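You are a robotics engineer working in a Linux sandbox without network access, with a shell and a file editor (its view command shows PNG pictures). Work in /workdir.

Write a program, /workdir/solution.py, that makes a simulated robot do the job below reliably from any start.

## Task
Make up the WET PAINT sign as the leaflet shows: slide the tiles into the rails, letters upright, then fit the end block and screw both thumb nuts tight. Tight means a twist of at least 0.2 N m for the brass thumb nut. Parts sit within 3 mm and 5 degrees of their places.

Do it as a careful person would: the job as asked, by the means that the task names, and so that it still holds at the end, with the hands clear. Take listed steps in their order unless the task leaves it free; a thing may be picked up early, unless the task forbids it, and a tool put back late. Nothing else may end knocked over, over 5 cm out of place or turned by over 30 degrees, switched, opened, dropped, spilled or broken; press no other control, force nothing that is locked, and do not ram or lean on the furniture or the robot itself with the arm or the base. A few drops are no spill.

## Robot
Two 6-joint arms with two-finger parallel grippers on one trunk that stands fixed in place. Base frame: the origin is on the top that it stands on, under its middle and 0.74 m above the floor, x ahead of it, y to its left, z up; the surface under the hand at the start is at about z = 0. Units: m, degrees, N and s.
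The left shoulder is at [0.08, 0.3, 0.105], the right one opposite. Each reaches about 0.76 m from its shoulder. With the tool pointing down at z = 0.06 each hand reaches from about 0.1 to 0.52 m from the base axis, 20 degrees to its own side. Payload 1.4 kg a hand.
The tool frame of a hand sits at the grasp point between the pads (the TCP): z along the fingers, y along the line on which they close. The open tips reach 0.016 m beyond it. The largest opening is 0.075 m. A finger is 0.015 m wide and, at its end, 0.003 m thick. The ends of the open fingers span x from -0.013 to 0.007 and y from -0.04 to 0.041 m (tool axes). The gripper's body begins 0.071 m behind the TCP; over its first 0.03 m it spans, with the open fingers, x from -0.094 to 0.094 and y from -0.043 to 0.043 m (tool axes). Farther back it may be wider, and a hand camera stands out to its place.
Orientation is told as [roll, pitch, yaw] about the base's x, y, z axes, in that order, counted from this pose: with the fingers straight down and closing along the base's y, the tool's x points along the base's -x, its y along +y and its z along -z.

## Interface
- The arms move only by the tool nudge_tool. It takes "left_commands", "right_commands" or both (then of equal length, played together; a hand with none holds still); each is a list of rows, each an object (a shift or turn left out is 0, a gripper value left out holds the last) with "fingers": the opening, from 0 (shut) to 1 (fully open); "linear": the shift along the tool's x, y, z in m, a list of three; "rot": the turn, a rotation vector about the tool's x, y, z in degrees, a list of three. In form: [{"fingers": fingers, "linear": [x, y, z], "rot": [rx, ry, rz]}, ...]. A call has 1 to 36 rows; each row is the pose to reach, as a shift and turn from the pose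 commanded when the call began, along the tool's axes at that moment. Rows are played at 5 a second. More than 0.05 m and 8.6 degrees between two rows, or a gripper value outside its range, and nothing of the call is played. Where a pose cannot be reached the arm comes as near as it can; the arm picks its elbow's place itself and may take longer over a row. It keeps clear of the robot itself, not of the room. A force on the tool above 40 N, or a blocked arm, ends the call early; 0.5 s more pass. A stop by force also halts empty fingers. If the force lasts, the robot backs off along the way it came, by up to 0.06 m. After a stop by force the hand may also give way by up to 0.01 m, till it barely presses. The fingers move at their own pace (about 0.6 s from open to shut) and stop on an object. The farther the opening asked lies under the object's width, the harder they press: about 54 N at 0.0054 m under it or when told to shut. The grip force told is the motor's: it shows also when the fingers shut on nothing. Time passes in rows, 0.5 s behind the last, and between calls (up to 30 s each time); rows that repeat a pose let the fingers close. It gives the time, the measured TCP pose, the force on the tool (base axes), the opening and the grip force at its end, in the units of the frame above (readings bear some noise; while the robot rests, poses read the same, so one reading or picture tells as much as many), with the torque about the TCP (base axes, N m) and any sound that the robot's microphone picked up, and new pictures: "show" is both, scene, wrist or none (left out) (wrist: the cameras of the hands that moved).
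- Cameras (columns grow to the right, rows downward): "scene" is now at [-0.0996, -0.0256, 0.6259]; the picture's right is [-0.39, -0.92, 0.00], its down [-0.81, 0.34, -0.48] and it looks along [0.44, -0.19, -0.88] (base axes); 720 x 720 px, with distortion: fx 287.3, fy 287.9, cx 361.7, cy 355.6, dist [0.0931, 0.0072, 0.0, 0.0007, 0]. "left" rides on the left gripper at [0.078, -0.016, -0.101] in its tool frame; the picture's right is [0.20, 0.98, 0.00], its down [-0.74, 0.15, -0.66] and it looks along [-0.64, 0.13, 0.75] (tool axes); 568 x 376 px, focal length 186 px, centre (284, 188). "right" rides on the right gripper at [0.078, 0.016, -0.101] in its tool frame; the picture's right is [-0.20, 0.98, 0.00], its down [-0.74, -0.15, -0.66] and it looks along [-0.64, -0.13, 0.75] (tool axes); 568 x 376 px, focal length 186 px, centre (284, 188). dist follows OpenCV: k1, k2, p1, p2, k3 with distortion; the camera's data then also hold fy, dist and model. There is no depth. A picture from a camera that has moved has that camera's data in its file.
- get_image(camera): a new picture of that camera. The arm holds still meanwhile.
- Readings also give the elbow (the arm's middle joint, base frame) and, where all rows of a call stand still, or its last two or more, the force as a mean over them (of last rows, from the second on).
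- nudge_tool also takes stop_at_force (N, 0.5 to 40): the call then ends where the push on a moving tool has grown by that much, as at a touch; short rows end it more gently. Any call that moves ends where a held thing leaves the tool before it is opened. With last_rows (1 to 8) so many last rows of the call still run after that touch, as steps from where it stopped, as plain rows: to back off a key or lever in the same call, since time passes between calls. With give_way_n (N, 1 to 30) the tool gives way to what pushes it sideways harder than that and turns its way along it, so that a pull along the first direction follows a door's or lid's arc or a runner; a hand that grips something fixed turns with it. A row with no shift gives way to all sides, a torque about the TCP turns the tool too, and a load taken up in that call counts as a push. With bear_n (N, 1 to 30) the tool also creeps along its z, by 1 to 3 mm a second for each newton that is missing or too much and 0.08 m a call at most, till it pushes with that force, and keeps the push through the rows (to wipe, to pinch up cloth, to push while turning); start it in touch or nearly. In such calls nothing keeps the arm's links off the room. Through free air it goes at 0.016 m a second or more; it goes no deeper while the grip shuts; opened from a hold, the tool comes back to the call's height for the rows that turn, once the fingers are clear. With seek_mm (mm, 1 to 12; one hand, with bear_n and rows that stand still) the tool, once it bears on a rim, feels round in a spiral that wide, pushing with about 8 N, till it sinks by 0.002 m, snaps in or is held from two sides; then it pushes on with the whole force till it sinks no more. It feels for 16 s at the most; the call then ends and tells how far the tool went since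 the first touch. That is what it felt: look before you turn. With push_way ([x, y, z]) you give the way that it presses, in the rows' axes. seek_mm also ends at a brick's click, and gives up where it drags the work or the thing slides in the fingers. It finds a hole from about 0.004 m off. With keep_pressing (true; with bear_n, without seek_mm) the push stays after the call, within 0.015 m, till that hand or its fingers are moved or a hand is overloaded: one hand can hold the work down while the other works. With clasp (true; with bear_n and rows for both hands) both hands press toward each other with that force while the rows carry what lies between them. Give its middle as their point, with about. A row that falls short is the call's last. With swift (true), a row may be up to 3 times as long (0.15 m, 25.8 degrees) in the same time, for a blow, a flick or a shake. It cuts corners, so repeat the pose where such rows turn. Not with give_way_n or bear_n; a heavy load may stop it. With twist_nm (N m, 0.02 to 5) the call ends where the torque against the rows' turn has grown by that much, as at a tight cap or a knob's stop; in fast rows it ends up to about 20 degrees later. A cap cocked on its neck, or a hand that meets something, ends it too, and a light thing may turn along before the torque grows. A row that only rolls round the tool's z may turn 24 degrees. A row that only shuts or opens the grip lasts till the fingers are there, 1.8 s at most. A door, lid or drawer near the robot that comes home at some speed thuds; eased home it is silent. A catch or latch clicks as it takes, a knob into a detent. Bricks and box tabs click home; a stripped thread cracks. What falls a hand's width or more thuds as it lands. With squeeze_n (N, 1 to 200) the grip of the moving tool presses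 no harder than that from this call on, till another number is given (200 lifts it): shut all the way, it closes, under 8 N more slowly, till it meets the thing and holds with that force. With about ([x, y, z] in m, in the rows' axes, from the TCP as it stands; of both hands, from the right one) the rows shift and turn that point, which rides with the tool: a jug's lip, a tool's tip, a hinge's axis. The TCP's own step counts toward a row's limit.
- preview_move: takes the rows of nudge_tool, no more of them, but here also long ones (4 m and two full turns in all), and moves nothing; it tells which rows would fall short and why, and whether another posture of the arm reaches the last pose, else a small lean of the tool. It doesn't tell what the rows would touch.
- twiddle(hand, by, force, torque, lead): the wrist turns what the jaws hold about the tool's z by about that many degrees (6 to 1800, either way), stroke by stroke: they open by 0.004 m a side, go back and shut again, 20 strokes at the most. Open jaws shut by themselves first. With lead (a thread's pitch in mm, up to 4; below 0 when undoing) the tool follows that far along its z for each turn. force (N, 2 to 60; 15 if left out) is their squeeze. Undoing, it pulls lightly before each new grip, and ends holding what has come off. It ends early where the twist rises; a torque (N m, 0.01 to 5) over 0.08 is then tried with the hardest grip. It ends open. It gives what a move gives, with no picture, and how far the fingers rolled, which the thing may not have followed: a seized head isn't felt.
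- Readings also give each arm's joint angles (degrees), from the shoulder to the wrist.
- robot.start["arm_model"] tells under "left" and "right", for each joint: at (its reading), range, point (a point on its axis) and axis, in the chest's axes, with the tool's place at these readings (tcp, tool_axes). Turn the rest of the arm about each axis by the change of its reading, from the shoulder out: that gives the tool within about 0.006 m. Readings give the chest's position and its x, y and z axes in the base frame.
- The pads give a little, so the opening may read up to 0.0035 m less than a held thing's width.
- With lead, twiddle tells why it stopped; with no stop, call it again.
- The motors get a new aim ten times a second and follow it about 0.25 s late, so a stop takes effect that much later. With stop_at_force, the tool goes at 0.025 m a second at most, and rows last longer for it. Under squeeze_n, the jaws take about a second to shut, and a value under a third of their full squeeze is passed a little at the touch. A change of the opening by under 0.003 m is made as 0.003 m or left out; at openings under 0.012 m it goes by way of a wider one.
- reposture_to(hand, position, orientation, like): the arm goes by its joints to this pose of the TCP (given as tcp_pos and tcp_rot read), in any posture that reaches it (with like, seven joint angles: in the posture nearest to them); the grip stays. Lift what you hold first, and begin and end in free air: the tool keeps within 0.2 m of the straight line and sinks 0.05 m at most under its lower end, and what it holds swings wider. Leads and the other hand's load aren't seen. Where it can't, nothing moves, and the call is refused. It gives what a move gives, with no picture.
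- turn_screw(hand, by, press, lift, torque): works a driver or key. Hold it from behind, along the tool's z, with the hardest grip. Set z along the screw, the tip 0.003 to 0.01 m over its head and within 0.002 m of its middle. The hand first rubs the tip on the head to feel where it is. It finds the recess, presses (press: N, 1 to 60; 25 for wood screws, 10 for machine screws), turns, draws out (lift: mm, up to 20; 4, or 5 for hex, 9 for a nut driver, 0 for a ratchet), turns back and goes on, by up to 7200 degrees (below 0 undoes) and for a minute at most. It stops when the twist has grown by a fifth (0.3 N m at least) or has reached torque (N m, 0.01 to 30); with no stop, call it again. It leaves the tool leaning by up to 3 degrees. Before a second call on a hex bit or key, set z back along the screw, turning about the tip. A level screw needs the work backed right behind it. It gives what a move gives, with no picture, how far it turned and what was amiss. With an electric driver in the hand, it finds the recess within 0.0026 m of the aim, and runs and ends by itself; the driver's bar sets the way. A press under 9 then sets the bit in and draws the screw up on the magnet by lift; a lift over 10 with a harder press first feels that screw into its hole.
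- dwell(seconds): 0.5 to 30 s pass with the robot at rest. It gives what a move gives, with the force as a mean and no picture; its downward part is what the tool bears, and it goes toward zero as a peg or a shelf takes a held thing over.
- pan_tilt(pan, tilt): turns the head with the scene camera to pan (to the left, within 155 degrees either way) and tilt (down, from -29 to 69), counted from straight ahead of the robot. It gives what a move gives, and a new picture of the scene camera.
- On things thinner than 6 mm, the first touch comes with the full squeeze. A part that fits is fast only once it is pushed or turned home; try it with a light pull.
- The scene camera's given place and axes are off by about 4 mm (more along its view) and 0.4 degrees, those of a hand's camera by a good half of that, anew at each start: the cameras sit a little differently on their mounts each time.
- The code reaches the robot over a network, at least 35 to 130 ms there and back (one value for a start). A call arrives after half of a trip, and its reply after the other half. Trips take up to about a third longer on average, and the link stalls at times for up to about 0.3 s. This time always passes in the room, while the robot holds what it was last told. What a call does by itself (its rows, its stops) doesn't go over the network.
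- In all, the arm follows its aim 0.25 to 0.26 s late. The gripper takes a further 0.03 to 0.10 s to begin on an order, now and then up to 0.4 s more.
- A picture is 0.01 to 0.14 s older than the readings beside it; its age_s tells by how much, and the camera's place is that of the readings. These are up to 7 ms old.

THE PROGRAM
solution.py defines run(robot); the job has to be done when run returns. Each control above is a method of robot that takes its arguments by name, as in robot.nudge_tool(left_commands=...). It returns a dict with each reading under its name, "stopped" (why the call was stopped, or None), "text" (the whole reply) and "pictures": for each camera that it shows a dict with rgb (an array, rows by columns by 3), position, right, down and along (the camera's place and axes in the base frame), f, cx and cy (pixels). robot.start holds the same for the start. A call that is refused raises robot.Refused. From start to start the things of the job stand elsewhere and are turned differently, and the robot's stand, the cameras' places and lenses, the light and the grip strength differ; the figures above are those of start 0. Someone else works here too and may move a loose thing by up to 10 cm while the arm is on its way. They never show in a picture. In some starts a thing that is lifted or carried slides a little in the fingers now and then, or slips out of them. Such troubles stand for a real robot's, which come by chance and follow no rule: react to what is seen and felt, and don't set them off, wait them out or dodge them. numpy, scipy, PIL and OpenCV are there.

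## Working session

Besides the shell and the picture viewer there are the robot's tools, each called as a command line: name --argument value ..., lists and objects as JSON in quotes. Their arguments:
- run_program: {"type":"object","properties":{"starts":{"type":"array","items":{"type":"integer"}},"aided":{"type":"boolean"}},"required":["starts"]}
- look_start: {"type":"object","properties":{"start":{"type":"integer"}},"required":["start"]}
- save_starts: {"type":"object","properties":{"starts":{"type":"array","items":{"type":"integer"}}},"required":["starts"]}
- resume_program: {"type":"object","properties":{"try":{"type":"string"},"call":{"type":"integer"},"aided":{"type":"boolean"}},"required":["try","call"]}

Start 0 reads:
time: 0.0
left_tcp_pos: [0.3985, 0.2968, 0.1129]
left_tcp_rot: [-0.3, 0.8, 0.1]
left_contact_force: [0.6, -0.1, 0.6]
left_wrist_torque: [0.0, -0.01, 0.01]
left_grip_width: 0.075
left_grip_force: 0.0
left_joint angles: [0.4, 25.6, 0.0, 76.1, 79.2, 89.7, 0.5]
left_elbow: [0.1941, 0.299, 0.3431]
right_tcp_pos: [0.1315, -0.5466, 0.1191]
right_tcp_rot: [-0.2, 0.6, -0.3]
right_contact_force: [-0.4, -0.2, -0.2]
right_wrist_torque: [0.03, 0.02, 0.01]
right_grip_width: 0.075
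right_grip_force: 0.1
right_joint angles: [-64.5, 0.2, 0.0, 105.9, 74.0, 90.7, -64.2]
right_elbow: [0.069, -0.3192, 0.369]
chest position: [-0.0002, -0.0001, 0.105]
chest axes: [[1.0, 0.0, 0.0], [0.0, 1.0, 0.0], [0.0, 0.0, 1.0]]
head pan, tilt: [-23.0, 61.4]
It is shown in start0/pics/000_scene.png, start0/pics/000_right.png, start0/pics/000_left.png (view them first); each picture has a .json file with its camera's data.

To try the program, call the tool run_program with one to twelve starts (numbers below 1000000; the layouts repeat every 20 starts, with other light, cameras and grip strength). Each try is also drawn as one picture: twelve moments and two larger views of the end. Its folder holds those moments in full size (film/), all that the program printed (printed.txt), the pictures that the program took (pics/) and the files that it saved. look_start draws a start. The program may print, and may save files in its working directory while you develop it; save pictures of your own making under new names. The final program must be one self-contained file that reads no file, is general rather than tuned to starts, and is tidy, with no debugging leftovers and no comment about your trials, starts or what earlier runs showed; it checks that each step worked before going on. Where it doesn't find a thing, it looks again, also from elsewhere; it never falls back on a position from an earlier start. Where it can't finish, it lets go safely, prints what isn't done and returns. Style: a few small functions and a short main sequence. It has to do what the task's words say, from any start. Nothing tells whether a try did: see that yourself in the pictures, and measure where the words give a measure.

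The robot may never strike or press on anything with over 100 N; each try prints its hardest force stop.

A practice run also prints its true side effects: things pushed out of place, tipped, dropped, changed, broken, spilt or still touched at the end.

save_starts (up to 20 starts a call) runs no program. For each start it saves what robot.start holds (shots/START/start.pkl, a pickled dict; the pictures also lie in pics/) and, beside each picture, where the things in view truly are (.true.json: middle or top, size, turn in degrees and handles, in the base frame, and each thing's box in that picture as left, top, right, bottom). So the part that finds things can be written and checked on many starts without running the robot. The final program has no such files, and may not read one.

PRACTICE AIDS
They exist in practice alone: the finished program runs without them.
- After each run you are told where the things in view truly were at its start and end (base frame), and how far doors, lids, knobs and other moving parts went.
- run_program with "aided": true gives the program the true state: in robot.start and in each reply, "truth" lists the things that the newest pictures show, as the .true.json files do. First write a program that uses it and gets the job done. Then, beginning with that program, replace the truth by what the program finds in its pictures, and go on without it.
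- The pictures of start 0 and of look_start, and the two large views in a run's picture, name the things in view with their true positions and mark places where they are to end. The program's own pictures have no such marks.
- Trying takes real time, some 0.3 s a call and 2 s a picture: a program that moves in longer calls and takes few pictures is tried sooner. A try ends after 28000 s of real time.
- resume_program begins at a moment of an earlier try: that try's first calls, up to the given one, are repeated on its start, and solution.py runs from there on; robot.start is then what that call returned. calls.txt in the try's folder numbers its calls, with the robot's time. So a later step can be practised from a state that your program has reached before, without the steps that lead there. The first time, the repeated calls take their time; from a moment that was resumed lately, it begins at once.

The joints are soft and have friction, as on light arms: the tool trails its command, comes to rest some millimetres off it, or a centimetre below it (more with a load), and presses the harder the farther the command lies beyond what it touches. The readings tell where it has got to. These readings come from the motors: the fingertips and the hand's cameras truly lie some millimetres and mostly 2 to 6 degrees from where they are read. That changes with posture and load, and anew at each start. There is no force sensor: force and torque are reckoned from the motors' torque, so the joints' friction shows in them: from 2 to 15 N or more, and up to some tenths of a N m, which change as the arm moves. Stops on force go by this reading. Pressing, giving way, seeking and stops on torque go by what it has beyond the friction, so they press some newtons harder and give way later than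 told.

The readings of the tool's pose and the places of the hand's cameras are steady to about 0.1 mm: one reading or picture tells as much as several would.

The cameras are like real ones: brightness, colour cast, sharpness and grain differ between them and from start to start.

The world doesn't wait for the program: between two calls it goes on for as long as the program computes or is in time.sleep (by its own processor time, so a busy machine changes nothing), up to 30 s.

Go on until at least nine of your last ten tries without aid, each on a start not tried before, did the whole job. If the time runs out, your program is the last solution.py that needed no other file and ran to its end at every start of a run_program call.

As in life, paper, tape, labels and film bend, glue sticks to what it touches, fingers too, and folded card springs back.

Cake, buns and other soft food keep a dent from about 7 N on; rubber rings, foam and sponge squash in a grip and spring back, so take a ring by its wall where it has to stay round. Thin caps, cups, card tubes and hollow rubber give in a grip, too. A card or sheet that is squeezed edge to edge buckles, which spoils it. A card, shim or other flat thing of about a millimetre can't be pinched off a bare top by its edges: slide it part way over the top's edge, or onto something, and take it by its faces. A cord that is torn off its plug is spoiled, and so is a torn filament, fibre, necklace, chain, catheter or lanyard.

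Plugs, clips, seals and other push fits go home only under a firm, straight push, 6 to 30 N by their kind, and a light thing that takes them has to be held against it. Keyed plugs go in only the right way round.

```bash
cd /workdir; ls -laR . | head -50; cat start0/pics/*.json; nproc; free -g; python3 -c "import cv2, scipy, numpy; print(cv2.__version__, scipy.__version__, numpy.__version__)"
```

```text
.:
total 16
drwxr-xr-x  4 agent agent 4096 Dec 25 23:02 .
drwxr-xr-x 22 root  root  4096 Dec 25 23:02 ..
drwxr-xr-x  2 agent agent 4096 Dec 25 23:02 pics
drwxr-xr-x  3 agent agent 4096 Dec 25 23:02 start0

./pics:
total 8
drwxr-xr-x 2 agent agent 4096 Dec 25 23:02 .
drwxr-xr-x 4 agent agent 4096 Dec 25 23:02 ..

./start0:
total 12
drwxr-xr-x 3 agent agent 4096 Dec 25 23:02 .
drwxr-xr-x 4 agent agent 4096 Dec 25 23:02 ..
drwxr-xr-x 2 agent agent 4096 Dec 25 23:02 pics

./start0/pics:
total 1172
drwxr-xr-x 2 agent agent   4096 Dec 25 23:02 .
drwxr-xr-x 3 agent agent   4096 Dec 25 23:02 ..
-rw-r--r-- 1 agent agent    196 Jan  1  1970 000_left.json
-rw-r--r-- 1 agent agent 323735 Jan  1  1970 000_left.png
-rw-r--r-- 1 agent agent    200 Jan  1  1970 000_right.json
-rw-r--r-- 1 agent agent 295801 Jan  1  1970 000_right.png
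-rw-r--r-- 1 agent agent    275 Jan  1  1970 000_scene.json
-rw-r--r-- 1 agent agent 552926 Jan  1  1970 000_scene.png
{"position": [0.3244, 0.2804, 0.2142], "right": [-0.205, 0.9788, -0.0019], "down": [0.747, 0.1576, 0.6458], "along": [0.6324, 0.131, -0.7634], "f": 185.9, "cx": 284.0, "cy": 188.0, "age_s": 0.023}{"position": [0.055, -0.5306, 0.2188], "right": [0.2082, 0.9781, -0.0059], "down": [0.7448, -0.1546, 0.6492], "along": [0.6341, -0.1396, -0.7606], "f": 185.9, "cx": 284.0, "cy": 188.0, "age_s": 0.036}{"position": [-0.0996, -0.0256, 0.6259], "right": [-0.3904, -0.9206, 0.0], "down": [-0.8086, 0.3429, -0.4781], "along": [0.4402, -0.1867, -0.8783], "f": 287.3, "cx": 361.7, "cy": 355.6, "fy": 287.9, "dist": [0.0931, 0.0072, 0.0, 0.0007, 0], "model": "radial", "age_s": 0.032}2
               total        used        free      shared  buff/cache   available
Mem:               3           0           3           0           0           3
Swap:              0           0           0
4.12.0 1.16.1 2.3.5
```

View /workdir/start0/pics/000_scene.png

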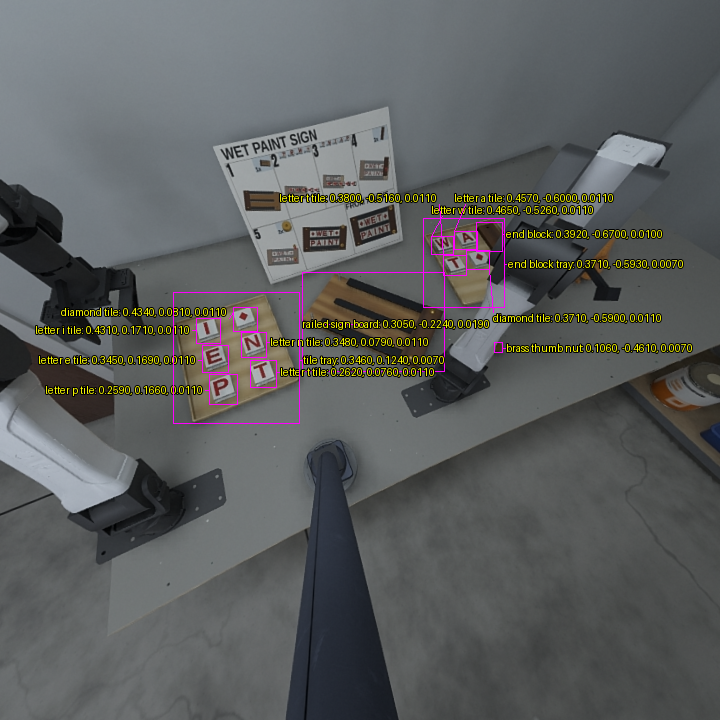

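View /workdir/start0/pics/000_right.png

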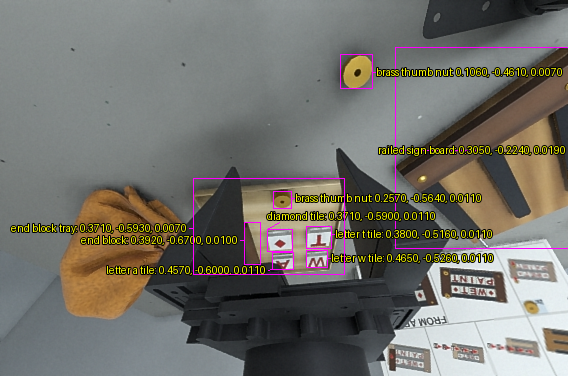

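View /workdir/start0/pics/000_left.png

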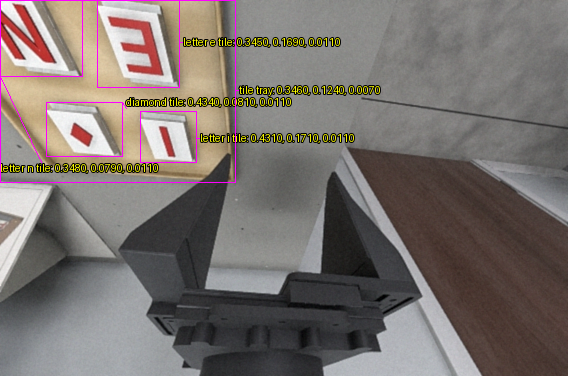

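save_starts --starts '[0,1,2,3,4,5,6,7,8,9,10,11,12,13,14,15,16,17,18,19]'

```text
shots/0: start.pkl, pics/000_scene.true.json, pics/000_right.true.json, pics/000_left.true.json
shots/1: start.pkl, pics/000_scene.true.json, pics/000_right.true.json, pics/000_left.true.json
shots/2: start.pkl, pics/000_scene.true.json, pics/000_right.true.json, pics/000_left.true.json
shots/3: start.pkl, pics/000_scene.true.json, pics/000_right.true.json, pics/000_left.true.json
shots/4: start.pkl, pics/000_scene.true.json, pics/000_right.true.json, pics/000_left.true.json
shots/5: start.pkl, pics/000_scene.true.json, pics/000_right.true.json, pics/000_left.true.json
shots/6: start.pkl, pics/000_scene.true.json, pics/000_right.true.json, pics/000_left.true.json
shots/7: start.pkl, pics/000_scene.true.json, pics/000_right.true.json, pics/000_left.true.json
shots/8: start.pkl, pics/000_scene.true.json, pics/000_right.true.json, pics/000_left.true.json
shots/9: start.pkl, pics/000_scene.true.json, pics/000_right.true.json, pics/000_left.true.json
shots/10: start.pkl, pics/000_scene.true.json, pics/000_right.true.json, pics/000_left.true.json
shots/11: start.pkl, pics/000_scene.true.json, pics/000_right.true.json, pics/000_left.true.json
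shots/12: start.pkl, pics/000_scene.true.json, pics/000_right.true.json, pics/000_left.true.json
shots/13: start.pkl, pics/000_scene.true.json, pics/000_right.true.json, pics/000_left.true.json
shots/14: start.pkl, pics/000_scene.true.json, pics/000_right.true.json, pics/000_left.true.json
shots/15: start.pkl, pics/000_scene.true.json, pics/000_right.true.json, pics/000_left.true.json
shots/16: start.pkl, pics/000_scene.true.json, pics/000_right.true.json, pics/000_left.true.json
shots/17: start.pkl, pics/000_scene.true.json, pics/000_right.true.json, pics/000_left.true.json
shots/18: start.pkl, pics/000_scene.true.json, pics/000_right.true.json, pics/000_left.true.json
shots/19: start.pkl, pics/000_scene.true.json, pics/000_right.true.json, pics/000_left.true.json
```

look_start --start 1

```text
time: 0.0
left_tcp_pos: [0.398, 0.2967, 0.1127]
left_tcp_rot: [-0.2, 0.9, 0.0]
left_contact_force: [-0.1, 0.4, -0.3]
left_wrist_torque: [0.0, 0.01, 0.02]
left_grip_width: 0.0751
left_grip_force: 0.1
left_joint angles: [0.4, 25.6, 0.0, 76.1, 79.2, 89.7, 0.4]
left_elbow: [0.1942, 0.299, 0.3431]
right_tcp_pos: [0.2098, -0.5168, 0.1187]
right_tcp_rot: [-0.5, 0.3, -0.2]
right_contact_force: [-0.3, -1.2, 0.9]
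right_wrist_torque: [0.01, -0.02, -0.01]
right_grip_width: 0.0751
right_grip_force: 0.0
right_joint angles: [-47.9, 3.9, 0.0, 102.0, 73.9, 90.6, -47.7]
right_elbow: [0.0849, -0.3281, 0.368]
chest position: [-0.0001, -0.0, 0.1048]
chest axes: [[1.0, 0.0, 0.0], [0.0, 1.0, 0.0], [0.0, 0.0, 1.0]]
head pan, tilt: [-21.4, 60.0]
pictures: runs/002_start1/pics/000_scene.png, runs/002_start1/pics/000_right.png, runs/002_start1/pics/000_left.png
```

```bash
cd /workdir; ls shots/0 shots/0/pics; cat shots/0/pics/000_scene.true.json; echo; python3 -c "
import pickle
s=pickle.load(open('shots/0/start.pkl','rb'))
for k,v in s.items():
    if k=='pictures':
        for c,p in v.items(): print(c,{a:(b if a!='rgb' else b.shape) for a,b in p.items()})
    else: print(k,repr(v))
"
```

```text
shots/0:
pics
start.pkl

shots/0/pics:
000_left.json
000_left.png
000_left.true.json
000_right.json
000_right.png
000_right.true.json
000_scene.json
000_scene.png
000_scene.true.json
{"time_s": 0.0, "things": [{"name": "railed sign board", "centre": [0.305, -0.224, 0.019], "size": [0.322, 0.176, 0.038], "yaw": 41.0, "tilt": 0, "foot_top_z": [0.0, 0.038], "box": [302, 272, 444, 371]}, {"name": "diamond tile", "centre": [0.434, 0.081, 0.011], "size": [0.044, 0.058, 0.014], "yaw": -88.0, "tilt": 0, "foot_top_z": [0.004, 0.018], "box": [233, 307, 257, 331]}, {"name": "letter w tile", "centre": [0.465, -0.526, 0.011], "size": [0.044, 0.058, 0.014], "yaw": -97.0, "tilt": 0, "foot_top_z": [0.004, 0.018], "box": [431, 236, 453, 254]}, {"name": "letter e tile", "centre": [0.345, 0.169, 0.011], "size": [0.044, 0.058, 0.014], "yaw": -88.0, "tilt": 0, "foot_top_z": [0.004, 0.018], "box": [202, 345, 228, 372]}, {"name": "letter t tile", "centre": [0.262, 0.076, 0.011], "size": [0.044, 0.058, 0.014], "yaw": -88.0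, "tilt": 0, "foot_top_z": [0.004, 0.018], "box": [250, 360, 276, 387]}, {"name": "diamond tile", "centre": [0.371, -0.59, 0.011], "size": [0.044, 0.058, 0.014], "yaw": -97.0, "tilt": 0, "foot_top_z": [0.004, 0.018], "box": [466, 250, 489, 269]}, {"name": "letter p tile", "centre": [0.259, 0.166, 0.011], "size": [0.044, 0.058, 0.014], "yaw": -88.0, "tilt": 0, "foot_top_z": [0.004, 0.018], "box": [209, 374, 237, 404]}, {"name": "letter a tile", "centre": [0.457, -0.6, 0.011], "size": [0.044, 0.058, 0.014], "yaw": -97.0, "tilt": 0, "foot_top_z": [0.004, 0.018], "box": [454, 231, 477, 249]}, {"name": "letter i tile", "centre": [0.431, 0.171, 0.011], "size": [0.044, 0.058, 0.014], "yaw": -88.0, "tilt": 0, "foot_top_z": [0.004, 0.018], "box": [196, 318, 220, 343]}, {"name": "letter n tile", "centre": [0.348, 0.079, 0.011], "size": [0.044, 0.058, 0.014], "yaw": -88.0, "tilt": 0, "foot_top_z": [0.004, 0.018], "box": [241, 332, 266, 357]}, {"name": "letter t tile", "centre": [0.38, -0.516, 0.011], "size": [0.044, 0.058, 0.014], "yaw": -97.0, "tilt": 0, "foot_top_z": [0.004, 0.018], "box": [443, 255, 466, 275]}, {"name": "end block", "centre": [0.392, -0.67, 0.01], "size": [0.049, 0.176, 0.012], "yaw": -97.0, "tilt": 0, "foot_top_z": [0.004, 0.016], "box": [476, 222, 502, 251]}, {"name": "brass thumb nut", "centre": [0.106, -0.461, 0.007], "size": [0.027, 0.027, 0.014], "yaw": -152.0, "tilt": 0, "foot_top_z": [0.0, 0.014], "box": [494, 342, 502, 352]}, {"name": "brass thumb nut", "centre": [0.257, -0.564, 0.011], "size": [0.027, 0.027, 0.014], "yaw": -47.0, "tilt": 0, "foot_top_z": [0.004, 0.018]}, {"name": "tile tray", "centre": [0.346, 0.124, 0.007], "size": [0.23, 0.28, 0.013], "yaw": -88.0, "tilt": 0, "foot_top_z": [0.0, 0.013], "box": [173, 292, 299, 423]}, {"name": "end block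 tray", "centre": [0.371, -0.593, 0.007], "size": [0.23, 0.28, 0.013], "yaw": -97.0, "tilt": 0, "foot_top_z": [0.0, 0.013], "box": [423, 218, 504, 307]}]}
stopped None
text 'time: 0.0\nleft_tcp_pos: [0.3985, 0.2968, 0.1129]\nleft_tcp_rot: [-0.3, 0.8, 0.1]\nleft_contact_force: [0.6, -0.1, 0.6]\nleft_wrist_torque: [0.0, -0.01, 0.01]\nleft_grip_width: 0.075\nleft_grip_force: 0.0\nleft_joint angles: [0.4, 25.6, 0.0, 76.1, 79.2, 89.7, 0.5]\nleft_elbow: [0.1941, 0.299, 0.3431]\nright_tcp_pos: [0.1315, -0.5466, 0.1191]\nright_tcp_rot: [-0.2, 0.6, -0.3]\nright_contact_force: [-0.4, -0.2, -0.2]\nright_wrist_torque: [0.03, 0.02, 0.01]\nright_grip_width: 0.075\nright_grip_force: 0.1\nright_joint angles: [-64.5, 0.2, 0.0, 105.9, 74.0, 90.7, -64.2]\nright_elbow: [0.069, -0.3192, 0.369]\nchest position: [-0.0002, -0.0001, 0.105]\nchest axes: [[1.0, 0.0, 0.0], [0.0, 1.0, 0.0], [0.0, 0.0, 1.0]]\nhead pan, tilt: [-23.0, 61.4]'
time 0.0
left_tcp_pos [0.3985, 0.2968, 0.1129]
left_tcp_rot [-0.3, 0.8, 0.1]
left_contact_force [0.6, -0.1, 0.6]
left_wrist_torque [0.0, -0.01, 0.01]
left_grip_width 0.075
left_grip_force 0.0
left_joint angles [0.4, 25.6, 0.0, 76.1, 79.2, 89.7, 0.5]
left_elbow [0.1941, 0.299, 0.3431]
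right_tcp_pos [0.1315, -0.5466, 0.1191]
right_tcp_rot [-0.2, 0.6, -0.3]
right_contact_force [-0.4, -0.2, -0.2]
right_wrist_torque [0.03, 0.02, 0.01]
right_grip_width 0.075
right_grip_force 0.1
right_joint angles [-64.5, 0.2, 0.0, 105.9, 74.0, 90.7, -64.2]
right_elbow [0.069, -0.3192, 0.369]
chest position [-0.0002, -0.0001, 0.105]
chest axes [[1.0, 0.0, 0.0], [0.0, 1.0, 0.0], [0.0, 0.0, 1.0]]
head pan, tilt [-23.0, 61.4]
scene {'position': array([-0.0996, -0.0256,  0.6259]), 'right': array([-0.3904, -0.9206,  0.    ]), 'down': array([-0.8086,  0.3429, -0.4781]), 'along': array([ 0.4402, -0.1867, -0.8783]), 'f': 287.3, 'cx': 361.7, 'cy': 355.6, 'fy': 287.9, 'dist': array([0.0931, 0.0072, 0.    , 0.0007, 0.    ]), 'model': 'radial', 'age_s': 0.032, 'rgb': (720, 720, 3)}
right {'position': array([ 0.055 , -0.5306,  0.2188]), 'right': array([ 0.2082,  0.9781, -0.0059]), 'down': array([ 0.7448, -0.1546,  0.6492]), 'along': array([ 0.6341, -0.1396, -0.7606]), 'f': 185.9, 'cx': 284.0, 'cy': 188.0, 'age_s': 0.036, 'rgb': (376, 568, 3)}
left {'position': array([0.3244, 0.2804, 0.2142]), 'right': array([-0.205 ,  0.9788, -0.0019]), 'down': array([0.747 , 0.1576, 0.6458]), 'along': array([ 0.6324,  0.131 , -0.7634]), 'f': 185.9, 'cx': 284.0, 'cy': 188.0, 'age_s': 0.023, 'rgb': (376, 568, 3)}
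arm_model {'left': {'at': [0.37, 25.57, 0.0, 76.08, 79.15, 89.72, 0.48], 'range': [[-148.0, 173.0], [-88.0, 118.0], [0.0, 0.0], [2.0, 175.0], [-88.0, 88.0], [2.0, 178.0], [-118.0, 118.0]], 'point': [[0.06, 0.3, -0.0409], [0.08, 0.2998, 0.0], [0.08, 0.2998, 0.0], [0.1939, 0.2991, 0.2382], [0.446, 0.2975, 0.2475], [0.4845, 0.2973, 0.1729], [0.4445, 0.2974, 0.1382]], 'axis': [[0.0, 0.0, -1.0], [0.0064, 1.0, 0.0], [0.0, 0.0, 0.0], [0.0064, 1.0, 0.0], [0.0064, 1.0, 0.0], [0.9999, -0.0064, -0.014], [0.0141, 0.0048, 0.9999]], 'slides': [False, False, False, False, False, False, False], 'tcp': [0.3986, 0.2967, 0.0078], 'tool_axes': [[-0.9999, -0.002, 0.0141], [-0.0021, 1.0, -0.0047], [-0.0141, -0.0048, -0.9999]]}, 'right': {'at': [-64.5, 0.16, 0.0, 105.9, 74.02, 90.68, -64.19], 'range': [[-148.0, 173.0], [-88.0, 118.0], [0.0, 0.0], [2.0, 175.0], [-88.0, 88.0], [2.0, 178.0], [-118.0, 118.0]], 'point': [[0.06, -0.3, -0.0409], [0.0686, -0.318, 0.0], [0.0686, -0.318, 0.0], [0.0689, -0.3187, 0.264], [0.1774, -0.5462, 0.2539], [0.1944, -0.5818, 0.1799], [0.177, -0.5462, 0.1446]], 'axis': [[0.0, 0.0, 1.0], [0.9026, 0.4305, 0.0], [0.0, 0.0, 0.0], [0.9026, 0.4305, 0.0], [0.9026, 0.4305, 0.0], [-0.4305, 0.9026, 0.0014], [-0.0113, -0.0039, -0.9999]], 'slides': [False, False, False, False, False, False, False], 'tcp': [0.1315, -0.5465, 0.0141], 'tool_axes': [[-0.9999, 0.0055, 0.0113], [0.0054, 1.0, -0.0039], [-0.0113, -0.0039, -0.9999]]}}
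```

View /workdir/runs/002_start1/pics/000_scene.png

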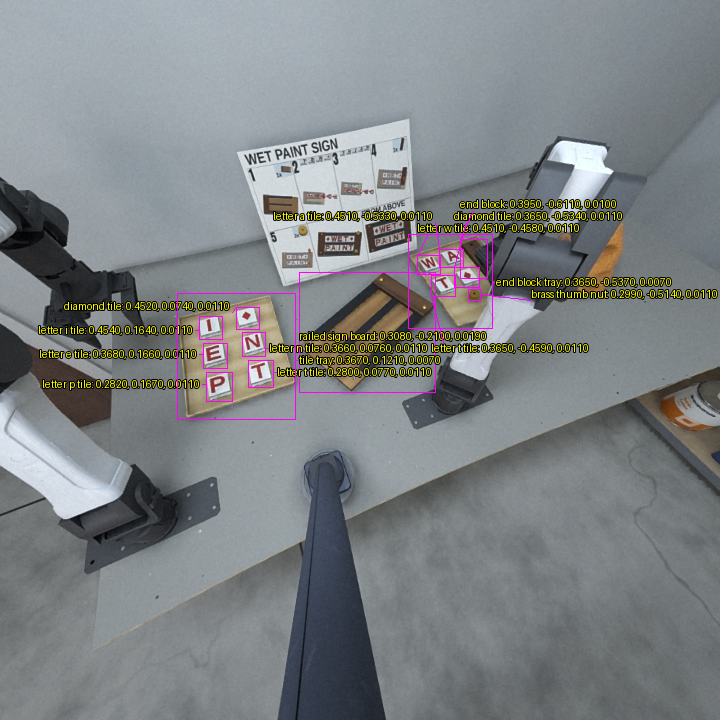

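```bash
cd /workdir; mkdir -p tmp; cat > tmp/mont.py <<'E'
import pickle, cv2, numpy as np, json
ims=[]
for i in range(20):
    s=pickle.load(open(f'shots/{i}/start.pkl','rb'))
    im=s['pictures']['scene']['rgb'][80:450,120:620,::-1].copy()
    cv2.putText(im,str(i),(5,25),0,0.9,(0,255,255),2)
    ims.append(im)
    t=json.load(open(f'shots/{i}/pics/000_scene.true.json'))['things']
    print(i, s['head pan, tilt'], s['pictures']['scene']['position'], s['left_tcp_pos'], s['right_tcp_pos'])
    for x in t:
        if 'tile' not in x['name'] or 'tray' in x['name']: print('    ',x['name'],x['centre'],x['size'],x['yaw'])
for k in range(2):
    g=np.vstack([np.hstack(ims[k*9+r*3:k*9+r*3+3]) for r in range(3)])
    cv2.imwrite(f'tmp/m{k}.png',g)
s=pickle.load(open(f'shots/1/start.pkl','rb'))
im=s['pictures']['scene']['rgb'][110:400,220:450,::-1]
cv2.imwrite('tmp/l.png',cv2.resize(im,None,fx=4.5,fy=4.5,interpolation=cv2.INTER_CUBIC))
E
python3 tmp/mont.py
```

```text
0 [-23.0, 61.4] [-0.0996 -0.0256  0.6259] [0.3985, 0.2968, 0.1129] [0.1315, -0.5466, 0.1191]
     railed sign board [0.305, -0.224, 0.019] [0.322, 0.176, 0.038] 41.0
     end block [0.392, -0.67, 0.01] [0.049, 0.176, 0.012] -97.0
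     brass thumb nut [0.106, -0.461, 0.007] [0.027, 0.027, 0.014] -152.0
     brass thumb nut [0.257, -0.564, 0.011] [0.027, 0.027, 0.014] -47.0
     tile tray [0.346, 0.124, 0.007] [0.23, 0.28, 0.013] -88.0
     end block tray [0.371, -0.593, 0.007] [0.23, 0.28, 0.013] -97.0
1 [-21.4, 60.0] [-0.0974 -0.0245  0.6275] [0.398, 0.2967, 0.1127] [0.2098, -0.5168, 0.1187]
     railed sign board [0.308, -0.21, 0.019] [0.322, 0.176, 0.038] 116.0
     end block [0.395, -0.611, 0.01] [0.049, 0.176, 0.012] -90.0
     brass thumb nut [0.299, -0.514, 0.011] [0.027, 0.027, 0.014] -6.0
     brass thumb nut [0.123, -0.431, 0.007] [0.027, 0.027, 0.014] 46.0
     end block tray [0.365, -0.537, 0.007] [0.23, 0.28, 0.013] -90.0
     tile tray [0.367, 0.121, 0.007] [0.23, 0.28, 0.013] -91.0
2 [-15.8, 64.1] [-0.1001 -0.017   0.6228] [0.3993, 0.2963, 0.1117] [0.2683, -0.4668, 0.1176]
     railed sign board [0.362, -0.144, 0.019] [0.322, 0.176, 0.038] -104.0
     end block [0.379, -0.61, 0.01] [0.049, 0.176, 0.012] -76.0
     brass thumb nut [0.27, -0.362, 0.007] [0.027, 0.027, 0.014] -42.0
     brass thumb nut [0.144, -0.313, 0.007] [0.027, 0.027, 0.014] -163.0
     tile tray [0.368, 0.206, 0.007] [0.23, 0.28, 0.013] -95.0
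     end block tray [0.332, -0.546, 0.007] [0.23, 0.28, 0.013] -76.0
3 [8.7, 63.5] [-0.0977  0.0096  0.6234] [0.4001, 0.2962, 0.1085] [0.3984, -0.2968, 0.126]
     railed sign board [0.3, 0.074, 0.019] [0.322, 0.176, 0.038] -148.0
     end block [0.428, -0.354, 0.01] [0.049, 0.176, 0.012] -81.0
     brass thumb nut [0.253, -0.116, 0.007] [0.027, 0.027, 0.014] 81.0
     brass thumb nut [0.069, -0.171, 0.007] [0.027, 0.027, 0.014] -136.0
     end block tray [0.387, -0.285, 0.007] [0.23, 0.28, 0.013] -81.0
     tile tray [0.336, 0.458, 0.007] [0.23, 0.28, 0.013] -88.0
4 [-12.3, 56.1] [-0.09   -0.0153  0.6323] [0.3983, 0.296, 0.1241] [0.3972, -0.2968, 0.1251]
     railed sign board [0.393, -0.105, 0.019] [0.322, 0.176, 0.038] 87.0
     end block [0.386, -0.533, 0.01] [0.049, 0.176, 0.012] -89.0
     brass thumb nut [0.247, -0.275, 0.007] [0.027, 0.027, 0.014] -129.0
     tile tray [0.329, 0.207, 0.007] [0.23, 0.28, 0.013] -85.0
     end block tray [0.354, -0.46, 0.007] [0.23, 0.28, 0.013] -89.0
     wet paint sign leaflet [0.623, -0.082, 0.133] [0.42, 0.193, 0.265] -90.0
5 [-15.1, 47.0] [-0.0823 -0.0209  0.6443] [0.3985, 0.296, 0.1125] [0.2516, -0.4841, 0.1181]
     railed sign board [0.32, -0.156, 0.019] [0.322, 0.176, 0.038] -94.0
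     end block [0.42, -0.615, 0.01] [0.049, 0.176, 0.012] -87.0
     brass thumb nut [0.302, -0.492, 0.011] [0.027, 0.027, 0.014] 51.0
     brass thumb nut [0.307, -0.357, 0.007] [0.027, 0.027, 0.014] -93.0
     tile tray [0.335, 0.202, 0.007] [0.23, 0.28, 0.013] -88.0
     end block tray [0.387, -0.543, 0.007] [0.23, 0.28, 0.013] -87.0
6 [-9.6, 57.1] [-0.0904 -0.0117  0.631 ] [0.397, 0.2965, 0.1119] [0.2905, -0.4382, 0.1174]
     railed sign board [0.333, -0.097, 0.019] [0.322, 0.176, 0.038] -81.0
     end block [0.431, -0.553, 0.01] [0.049, 0.176, 0.012] -89.0
     brass thumb nut [0.233, -0.313, 0.007] [0.027, 0.027, 0.014] 47.0
     brass thumb nut [0.286, -0.418, 0.011] [0.027, 0.027, 0.014] 158.0
     tile tray [0.372, 0.25, 0.007] [0.23, 0.28, 0.013] -100.0
     end block tray [0.399, -0.48, 0.007] [0.23, 0.28, 0.013] -89.0
7 [-9.5, 65.8] [-0.1006 -0.0099  0.621 ] [0.3982, 0.296, 0.1237] [0.3939, -0.2966, 0.1252]
     railed sign board [0.253, -0.006, 0.019] [0.322, 0.176, 0.038] -161.0
     end block [0.309, -0.521, 0.01] [0.049, 0.176, 0.012] -95.0
     brass thumb nut [0.206, -0.232, 0.007] [0.027, 0.027, 0.014] -95.0
     tile tray [0.267, 0.314, 0.007] [0.23, 0.28, 0.013] -94.0
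     wet paint sign leaflet [0.554, -0.183, 0.133] [0.42, 0.193, 0.265] -91.0
     end block tray [0.286, -0.445, 0.007] [0.23, 0.28, 0.013] -95.0
8 [-15.3, 57.8] [-0.0927 -0.0185  0.6301] [0.3978, 0.2968, 0.1133] [0.2548, -0.4821, 0.1188]
     railed sign board [0.262, -0.098, 0.019] [0.322, 0.176, 0.038] 174.0
     end block [0.355, -0.536, 0.01] [0.049, 0.176, 0.012] -86.0
     brass thumb nut [0.211, -0.399, 0.011] [0.027, 0.027, 0.014] 118.0
     brass thumb nut [0.23, -0.47, 0.011] [0.027, 0.027, 0.014] 94.0
     end block tray [0.32, -0.464, 0.007] [0.23, 0.28, 0.013] -86.0
     tile tray [0.342, 0.151, 0.007] [0.23, 0.28, 0.013] -93.0
9 [8.5, 57.0] [-0.0901  0.0105  0.6311] [0.399, 0.2961, 0.1089] [0.3985, -0.2964, 0.119]
     railed sign board [0.279, 0.121, 0.019] [0.322, 0.176, 0.038] -5.0
     end block [0.421, -0.343, 0.01] [0.049, 0.176, 0.012] -85.0
     brass thumb nut [0.267, -0.191, 0.011] [0.027, 0.027, 0.014] -125.0
     brass thumb nut [0.12, -0.132, 0.007] [0.027, 0.027, 0.014] -35.0
     end block tray [0.386, -0.272, 0.007] [0.23, 0.28, 0.013] -85.0
     tile tray [0.345, 0.436, 0.007] [0.23, 0.28, 0.013] -81.0
10 [-0.9, 54.0] [-0.0862 -0.0012  0.6349] [0.3986, 0.2972, 0.1126] [0.3988, -0.2969, 0.1189]
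     railed sign board [0.261, 0.027, 0.019] [0.322, 0.176, 0.038] -21.0
     end block [0.372, -0.427, 0.01] [0.049, 0.176, 0.012] -90.0
     brass thumb nut [0.152, -0.161, 0.007] [0.027, 0.027, 0.014] -83.0
     brass thumb nut [0.189, -0.243, 0.007] [0.027, 0.027, 0.014] 166.0
     tile tray [0.335, 0.355, 0.007] [0.23, 0.28, 0.013] -87.0
     end block tray [0.343, -0.353, 0.007] [0.23, 0.28, 0.013] -90.0
11 [-13.8, 65.0] [-0.1005 -0.0146  0.6219] [0.3978, 0.2964, 0.1291] [0.3969, -0.2962, 0.1259]
     railed sign board [0.304, -0.133, 0.019] [0.322, 0.176, 0.038] -105.0
     end block [0.376, -0.532, 0.01] [0.049, 0.176, 0.012] -84.0
     brass thumb nut [0.234, -0.379, 0.011] [0.027, 0.027, 0.014] 81.0
     tile tray [0.361, 0.198, 0.007] [0.23, 0.28, 0.013] -94.0
     end block tray [0.337, -0.462, 0.007] [0.23, 0.28, 0.013] -84.0
     wet paint sign leaflet [0.631, -0.107, 0.133] [0.42, 0.193, 0.265] -90.0
12 [-17.0, 50.7] [-0.0862 -0.0226  0.6392] [0.3991, 0.2964, 0.1089] [0.2224, -0.5085, 0.1178]
     railed sign board [0.357, -0.235, 0.019] [0.322, 0.176, 0.038] -114.0
     end block [0.384, -0.632, 0.01] [0.049, 0.176, 0.012] -91.0
     brass thumb nut [0.289, -0.488, 0.011] [0.027, 0.027, 0.014] 160.0
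     brass thumb nut [0.107, -0.448, 0.007] [0.027, 0.027, 0.014] 60.0
     end block tray [0.355, -0.558, 0.007] [0.23, 0.28, 0.013] -91.0
     tile tray [0.366, 0.14, 0.007] [0.23, 0.28, 0.013] -96.0
13 [-11.8, 66.4] [-0.1018 -0.0121  0.6204] [0.3988, 0.2967, 0.1238] [0.3959, -0.2966, 0.1213]
     railed sign board [0.352, -0.094, 0.019] [0.322, 0.176, 0.038] -88.0
     end block [0.372, -0.502, 0.01] [0.049, 0.176, 0.012] -98.0
     brass thumb nut [0.191, -0.237, 0.007] [0.027, 0.027, 0.014] 44.0
     brass thumb nut [0.264, -0.411, 0.011] [0.027, 0.027, 0.014] 82.0
     tile tray [0.368, 0.236, 0.007] [0.23, 0.28, 0.013] -92.0
     end block tray [0.353, -0.424, 0.007] [0.23, 0.28, 0.013] -98.0
14 [-11.4, 53.9] [-0.0875 -0.0146  0.635 ] [0.396, 0.2962, 0.1095] [0.2441, -0.4892, 0.1155]
     railed sign board [0.351, -0.187, 0.019] [0.322, 0.176, 0.038] -91.0
     end block [0.427, -0.596, 0.01] [0.049, 0.176, 0.012] -84.0
     brass thumb nut [0.165, -0.391, 0.007] [0.027, 0.027, 0.014] 167.0
     brass thumb nut [0.226, -0.319, 0.007] [0.027, 0.027, 0.014] -19.0
     tile tray [0.318, 0.172, 0.007] [0.23, 0.28, 0.013] -82.0
     end block tray [0.389, -0.526, 0.007] [0.23, 0.28, 0.013] -84.0
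15 [-8.6, 57.1] [-0.0902 -0.0105  0.631 ] [0.398, 0.2964, 0.1128] [0.25, -0.4853, 0.1187]
     railed sign board [0.361, -0.089, 0.019] [0.322, 0.176, 0.038] -93.0
     end block [0.429, -0.549, 0.01] [0.049, 0.176, 0.012] -85.0
     brass thumb nut [0.159, -0.239, 0.007] [0.027, 0.027, 0.014] 120.0
     tile tray [0.322, 0.247, 0.007] [0.23, 0.28, 0.013] -101.0
     end block tray [0.393, -0.478, 0.007] [0.23, 0.28, 0.013] -85.0Traceback (most recent call last):
  File "/workdir/tmp/mont.py", line 11, in <module>
    if 'tile' not in x['name'] or 'tray' in x['name']: print('    ',x['name'],x['centre'],x['size'],x['yaw'])
                                                                                          ~^^^^^^^^
KeyError: 'size'
```

View /workdir/tmp/m0.png

```text
The path /workdir/tmp/m0.png does not exist. Please provide a valid path.
```

View /workdir/tmp/l.png

```text
The path /workdir/tmp/l.png does not exist. Please provide a valid path.
```

```bash
cd /workdir; sed -i "s/x\['centre'\],x\['size'\],x\['yaw'\])/x.get('centre'),x.get('size'),x.get('yaw'), '' if 'size' in x else x)/" tmp/mont.py; python3 tmp/mont.py | tail -40
```

```text
     brass thumb nut [0.165, -0.391, 0.007] [0.027, 0.027, 0.014] 167.0 
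     brass thumb nut [0.226, -0.319, 0.007] [0.027, 0.027, 0.014] -19.0 
     tile tray [0.318, 0.172, 0.007] [0.23, 0.28, 0.013] -82.0 
     end block tray [0.389, -0.526, 0.007] [0.23, 0.28, 0.013] -84.0 
15 [-8.6, 57.1] [-0.0902 -0.0105  0.631 ] [0.398, 0.2964, 0.1128] [0.25, -0.4853, 0.1187]
     railed sign board [0.361, -0.089, 0.019] [0.322, 0.176, 0.038] -93.0 
     end block [0.429, -0.549, 0.01] [0.049, 0.176, 0.012] -85.0 
     brass thumb nut [0.159, -0.239, 0.007] [0.027, 0.027, 0.014] 120.0 
     tile tray [0.322, 0.247, 0.007] [0.23, 0.28, 0.013] -101.0 
     end block tray [0.393, -0.478, 0.007] [0.23, 0.28, 0.013] -85.0 
     orange t-shirt [0.297, -0.74, 0.035] None None {'name': 'orange t-shirt', 'centre': [0.297, -0.74, 0.035], 'corners': [[0.188, -0.672, 0.004], [0.269, -0.84, 0.006], [0.399, -0.803, 0.007], [0.335, -0.655, 0.01]], 'top_z': 0.127, 'own_corners': [[0.216, -0.735, 0.002], [0.292, -0.717, 0.001], [0.313, -0.838, 0.001], [0.236, -0.667, 0.003]], 'lies_open': 0.17, 'neck': [0.389, -0.793, 0.002], 'box': [633, 272, 689, 368]}
16 [7.5, 61.9] [-0.0955  0.0085  0.6254] [0.3984, 0.2962, 0.1121] [0.3984, -0.2965, 0.1192]
     railed sign board [0.254, 0.107, 0.019] [0.322, 0.176, 0.038] 6.0 
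     end block [0.35, -0.37, 0.01] [0.049, 0.176, 0.012] -91.0 
     brass thumb nut [0.256, -0.228, 0.011] [0.027, 0.027, 0.014] 74.0 
     brass thumb nut [0.096, -0.106, 0.007] [0.027, 0.027, 0.014] -44.0 
     end block tray [0.321, -0.296, 0.007] [0.23, 0.28, 0.013] -91.0 
     tile tray [0.316, 0.446, 0.007] [0.23, 0.28, 0.013] -98.0 
     orange t-shirt [0.297, -0.54, 0.035] None None {'name': 'orange t-shirt', 'centre': [0.297, -0.54, 0.035], 'corners': [[0.188, -0.472, 0.004], [0.269, -0.64, 0.006], [0.399, -0.603, 0.007], [0.335, -0.455, 0.01]], 'top_z': 0.127, 'own_corners': [[0.216, -0.535, 0.002], [0.292, -0.517, 0.001], [0.313, -0.638, 0.001], [0.236, -0.467, 0.003]], 'lies_open': 0.17, 'neck': [0.389, -0.593, 0.002], 'box': [583, 322, 712, 411]}
17 [-2.0, 62.8] [-0.0961 -0.0022  0.6243] [0.3931, 0.2964, 0.1145] [0.3989, -0.2968, 0.119]
     railed sign board [0.274, -0.051, 0.019] [0.322, 0.176, 0.038] 178.0 
     end block [0.404, -0.452, 0.01] [0.049, 0.176, 0.012] -86.0 
     brass thumb nut [0.147, -0.241, 0.007] [0.027, 0.027, 0.014] -101.0 
     brass thumb nut [0.217, -0.225, 0.007] [0.027, 0.027, 0.014] 91.0 
     tile tray [0.33, 0.344, 0.007] [0.23, 0.28, 0.013] -85.0 
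     end block tray [0.369, -0.38, 0.007] [0.23, 0.28, 0.013] -86.0 
18 [-11.0, 51.3] [-0.0849 -0.0146  0.6384] [0.3975, 0.2961, 0.1123] [0.3988, -0.2962, 0.1187]
     railed sign board [0.304, -0.09, 0.019] [0.322, 0.176, 0.038] -177.0 
     end block [0.352, -0.51, 0.01] [0.049, 0.176, 0.012] -86.0 
     brass thumb nut [0.198, -0.237, 0.007] [0.027, 0.027, 0.014] -118.0 
     tile tray [0.355, 0.203, 0.007] [0.23, 0.28, 0.013] -101.0 
     end block tray [0.316, -0.439, 0.007] [0.23, 0.28, 0.013] -86.0 
     wet paint sign leaflet [0.629, -0.146, 0.133] [0.42, 0.193, 0.265] -91.0 
19 [-0.5, 61.1] [-9.400e-02 -6.000e-04  6.263e-01] [0.397, 0.2961, 0.1124] [0.3982, -0.2969, 0.1194]
     railed sign board [0.263, -0.023, 0.019] [0.322, 0.176, 0.038] -27.0 
     end block [0.381, -0.451, 0.01] [0.049, 0.176, 0.012] -90.0 
     brass thumb nut [0.247, -0.224, 0.007] [0.027, 0.027, 0.014] 31.0 
     brass thumb nut [0.247, -0.317, 0.011] [0.027, 0.027, 0.014] 1.0 
     tile tray [0.362, 0.349, 0.007] [0.23, 0.28, 0.013] -101.0 
     end block tray [0.352, -0.377, 0.007] [0.23, 0.28, 0.013] -90.0 
```

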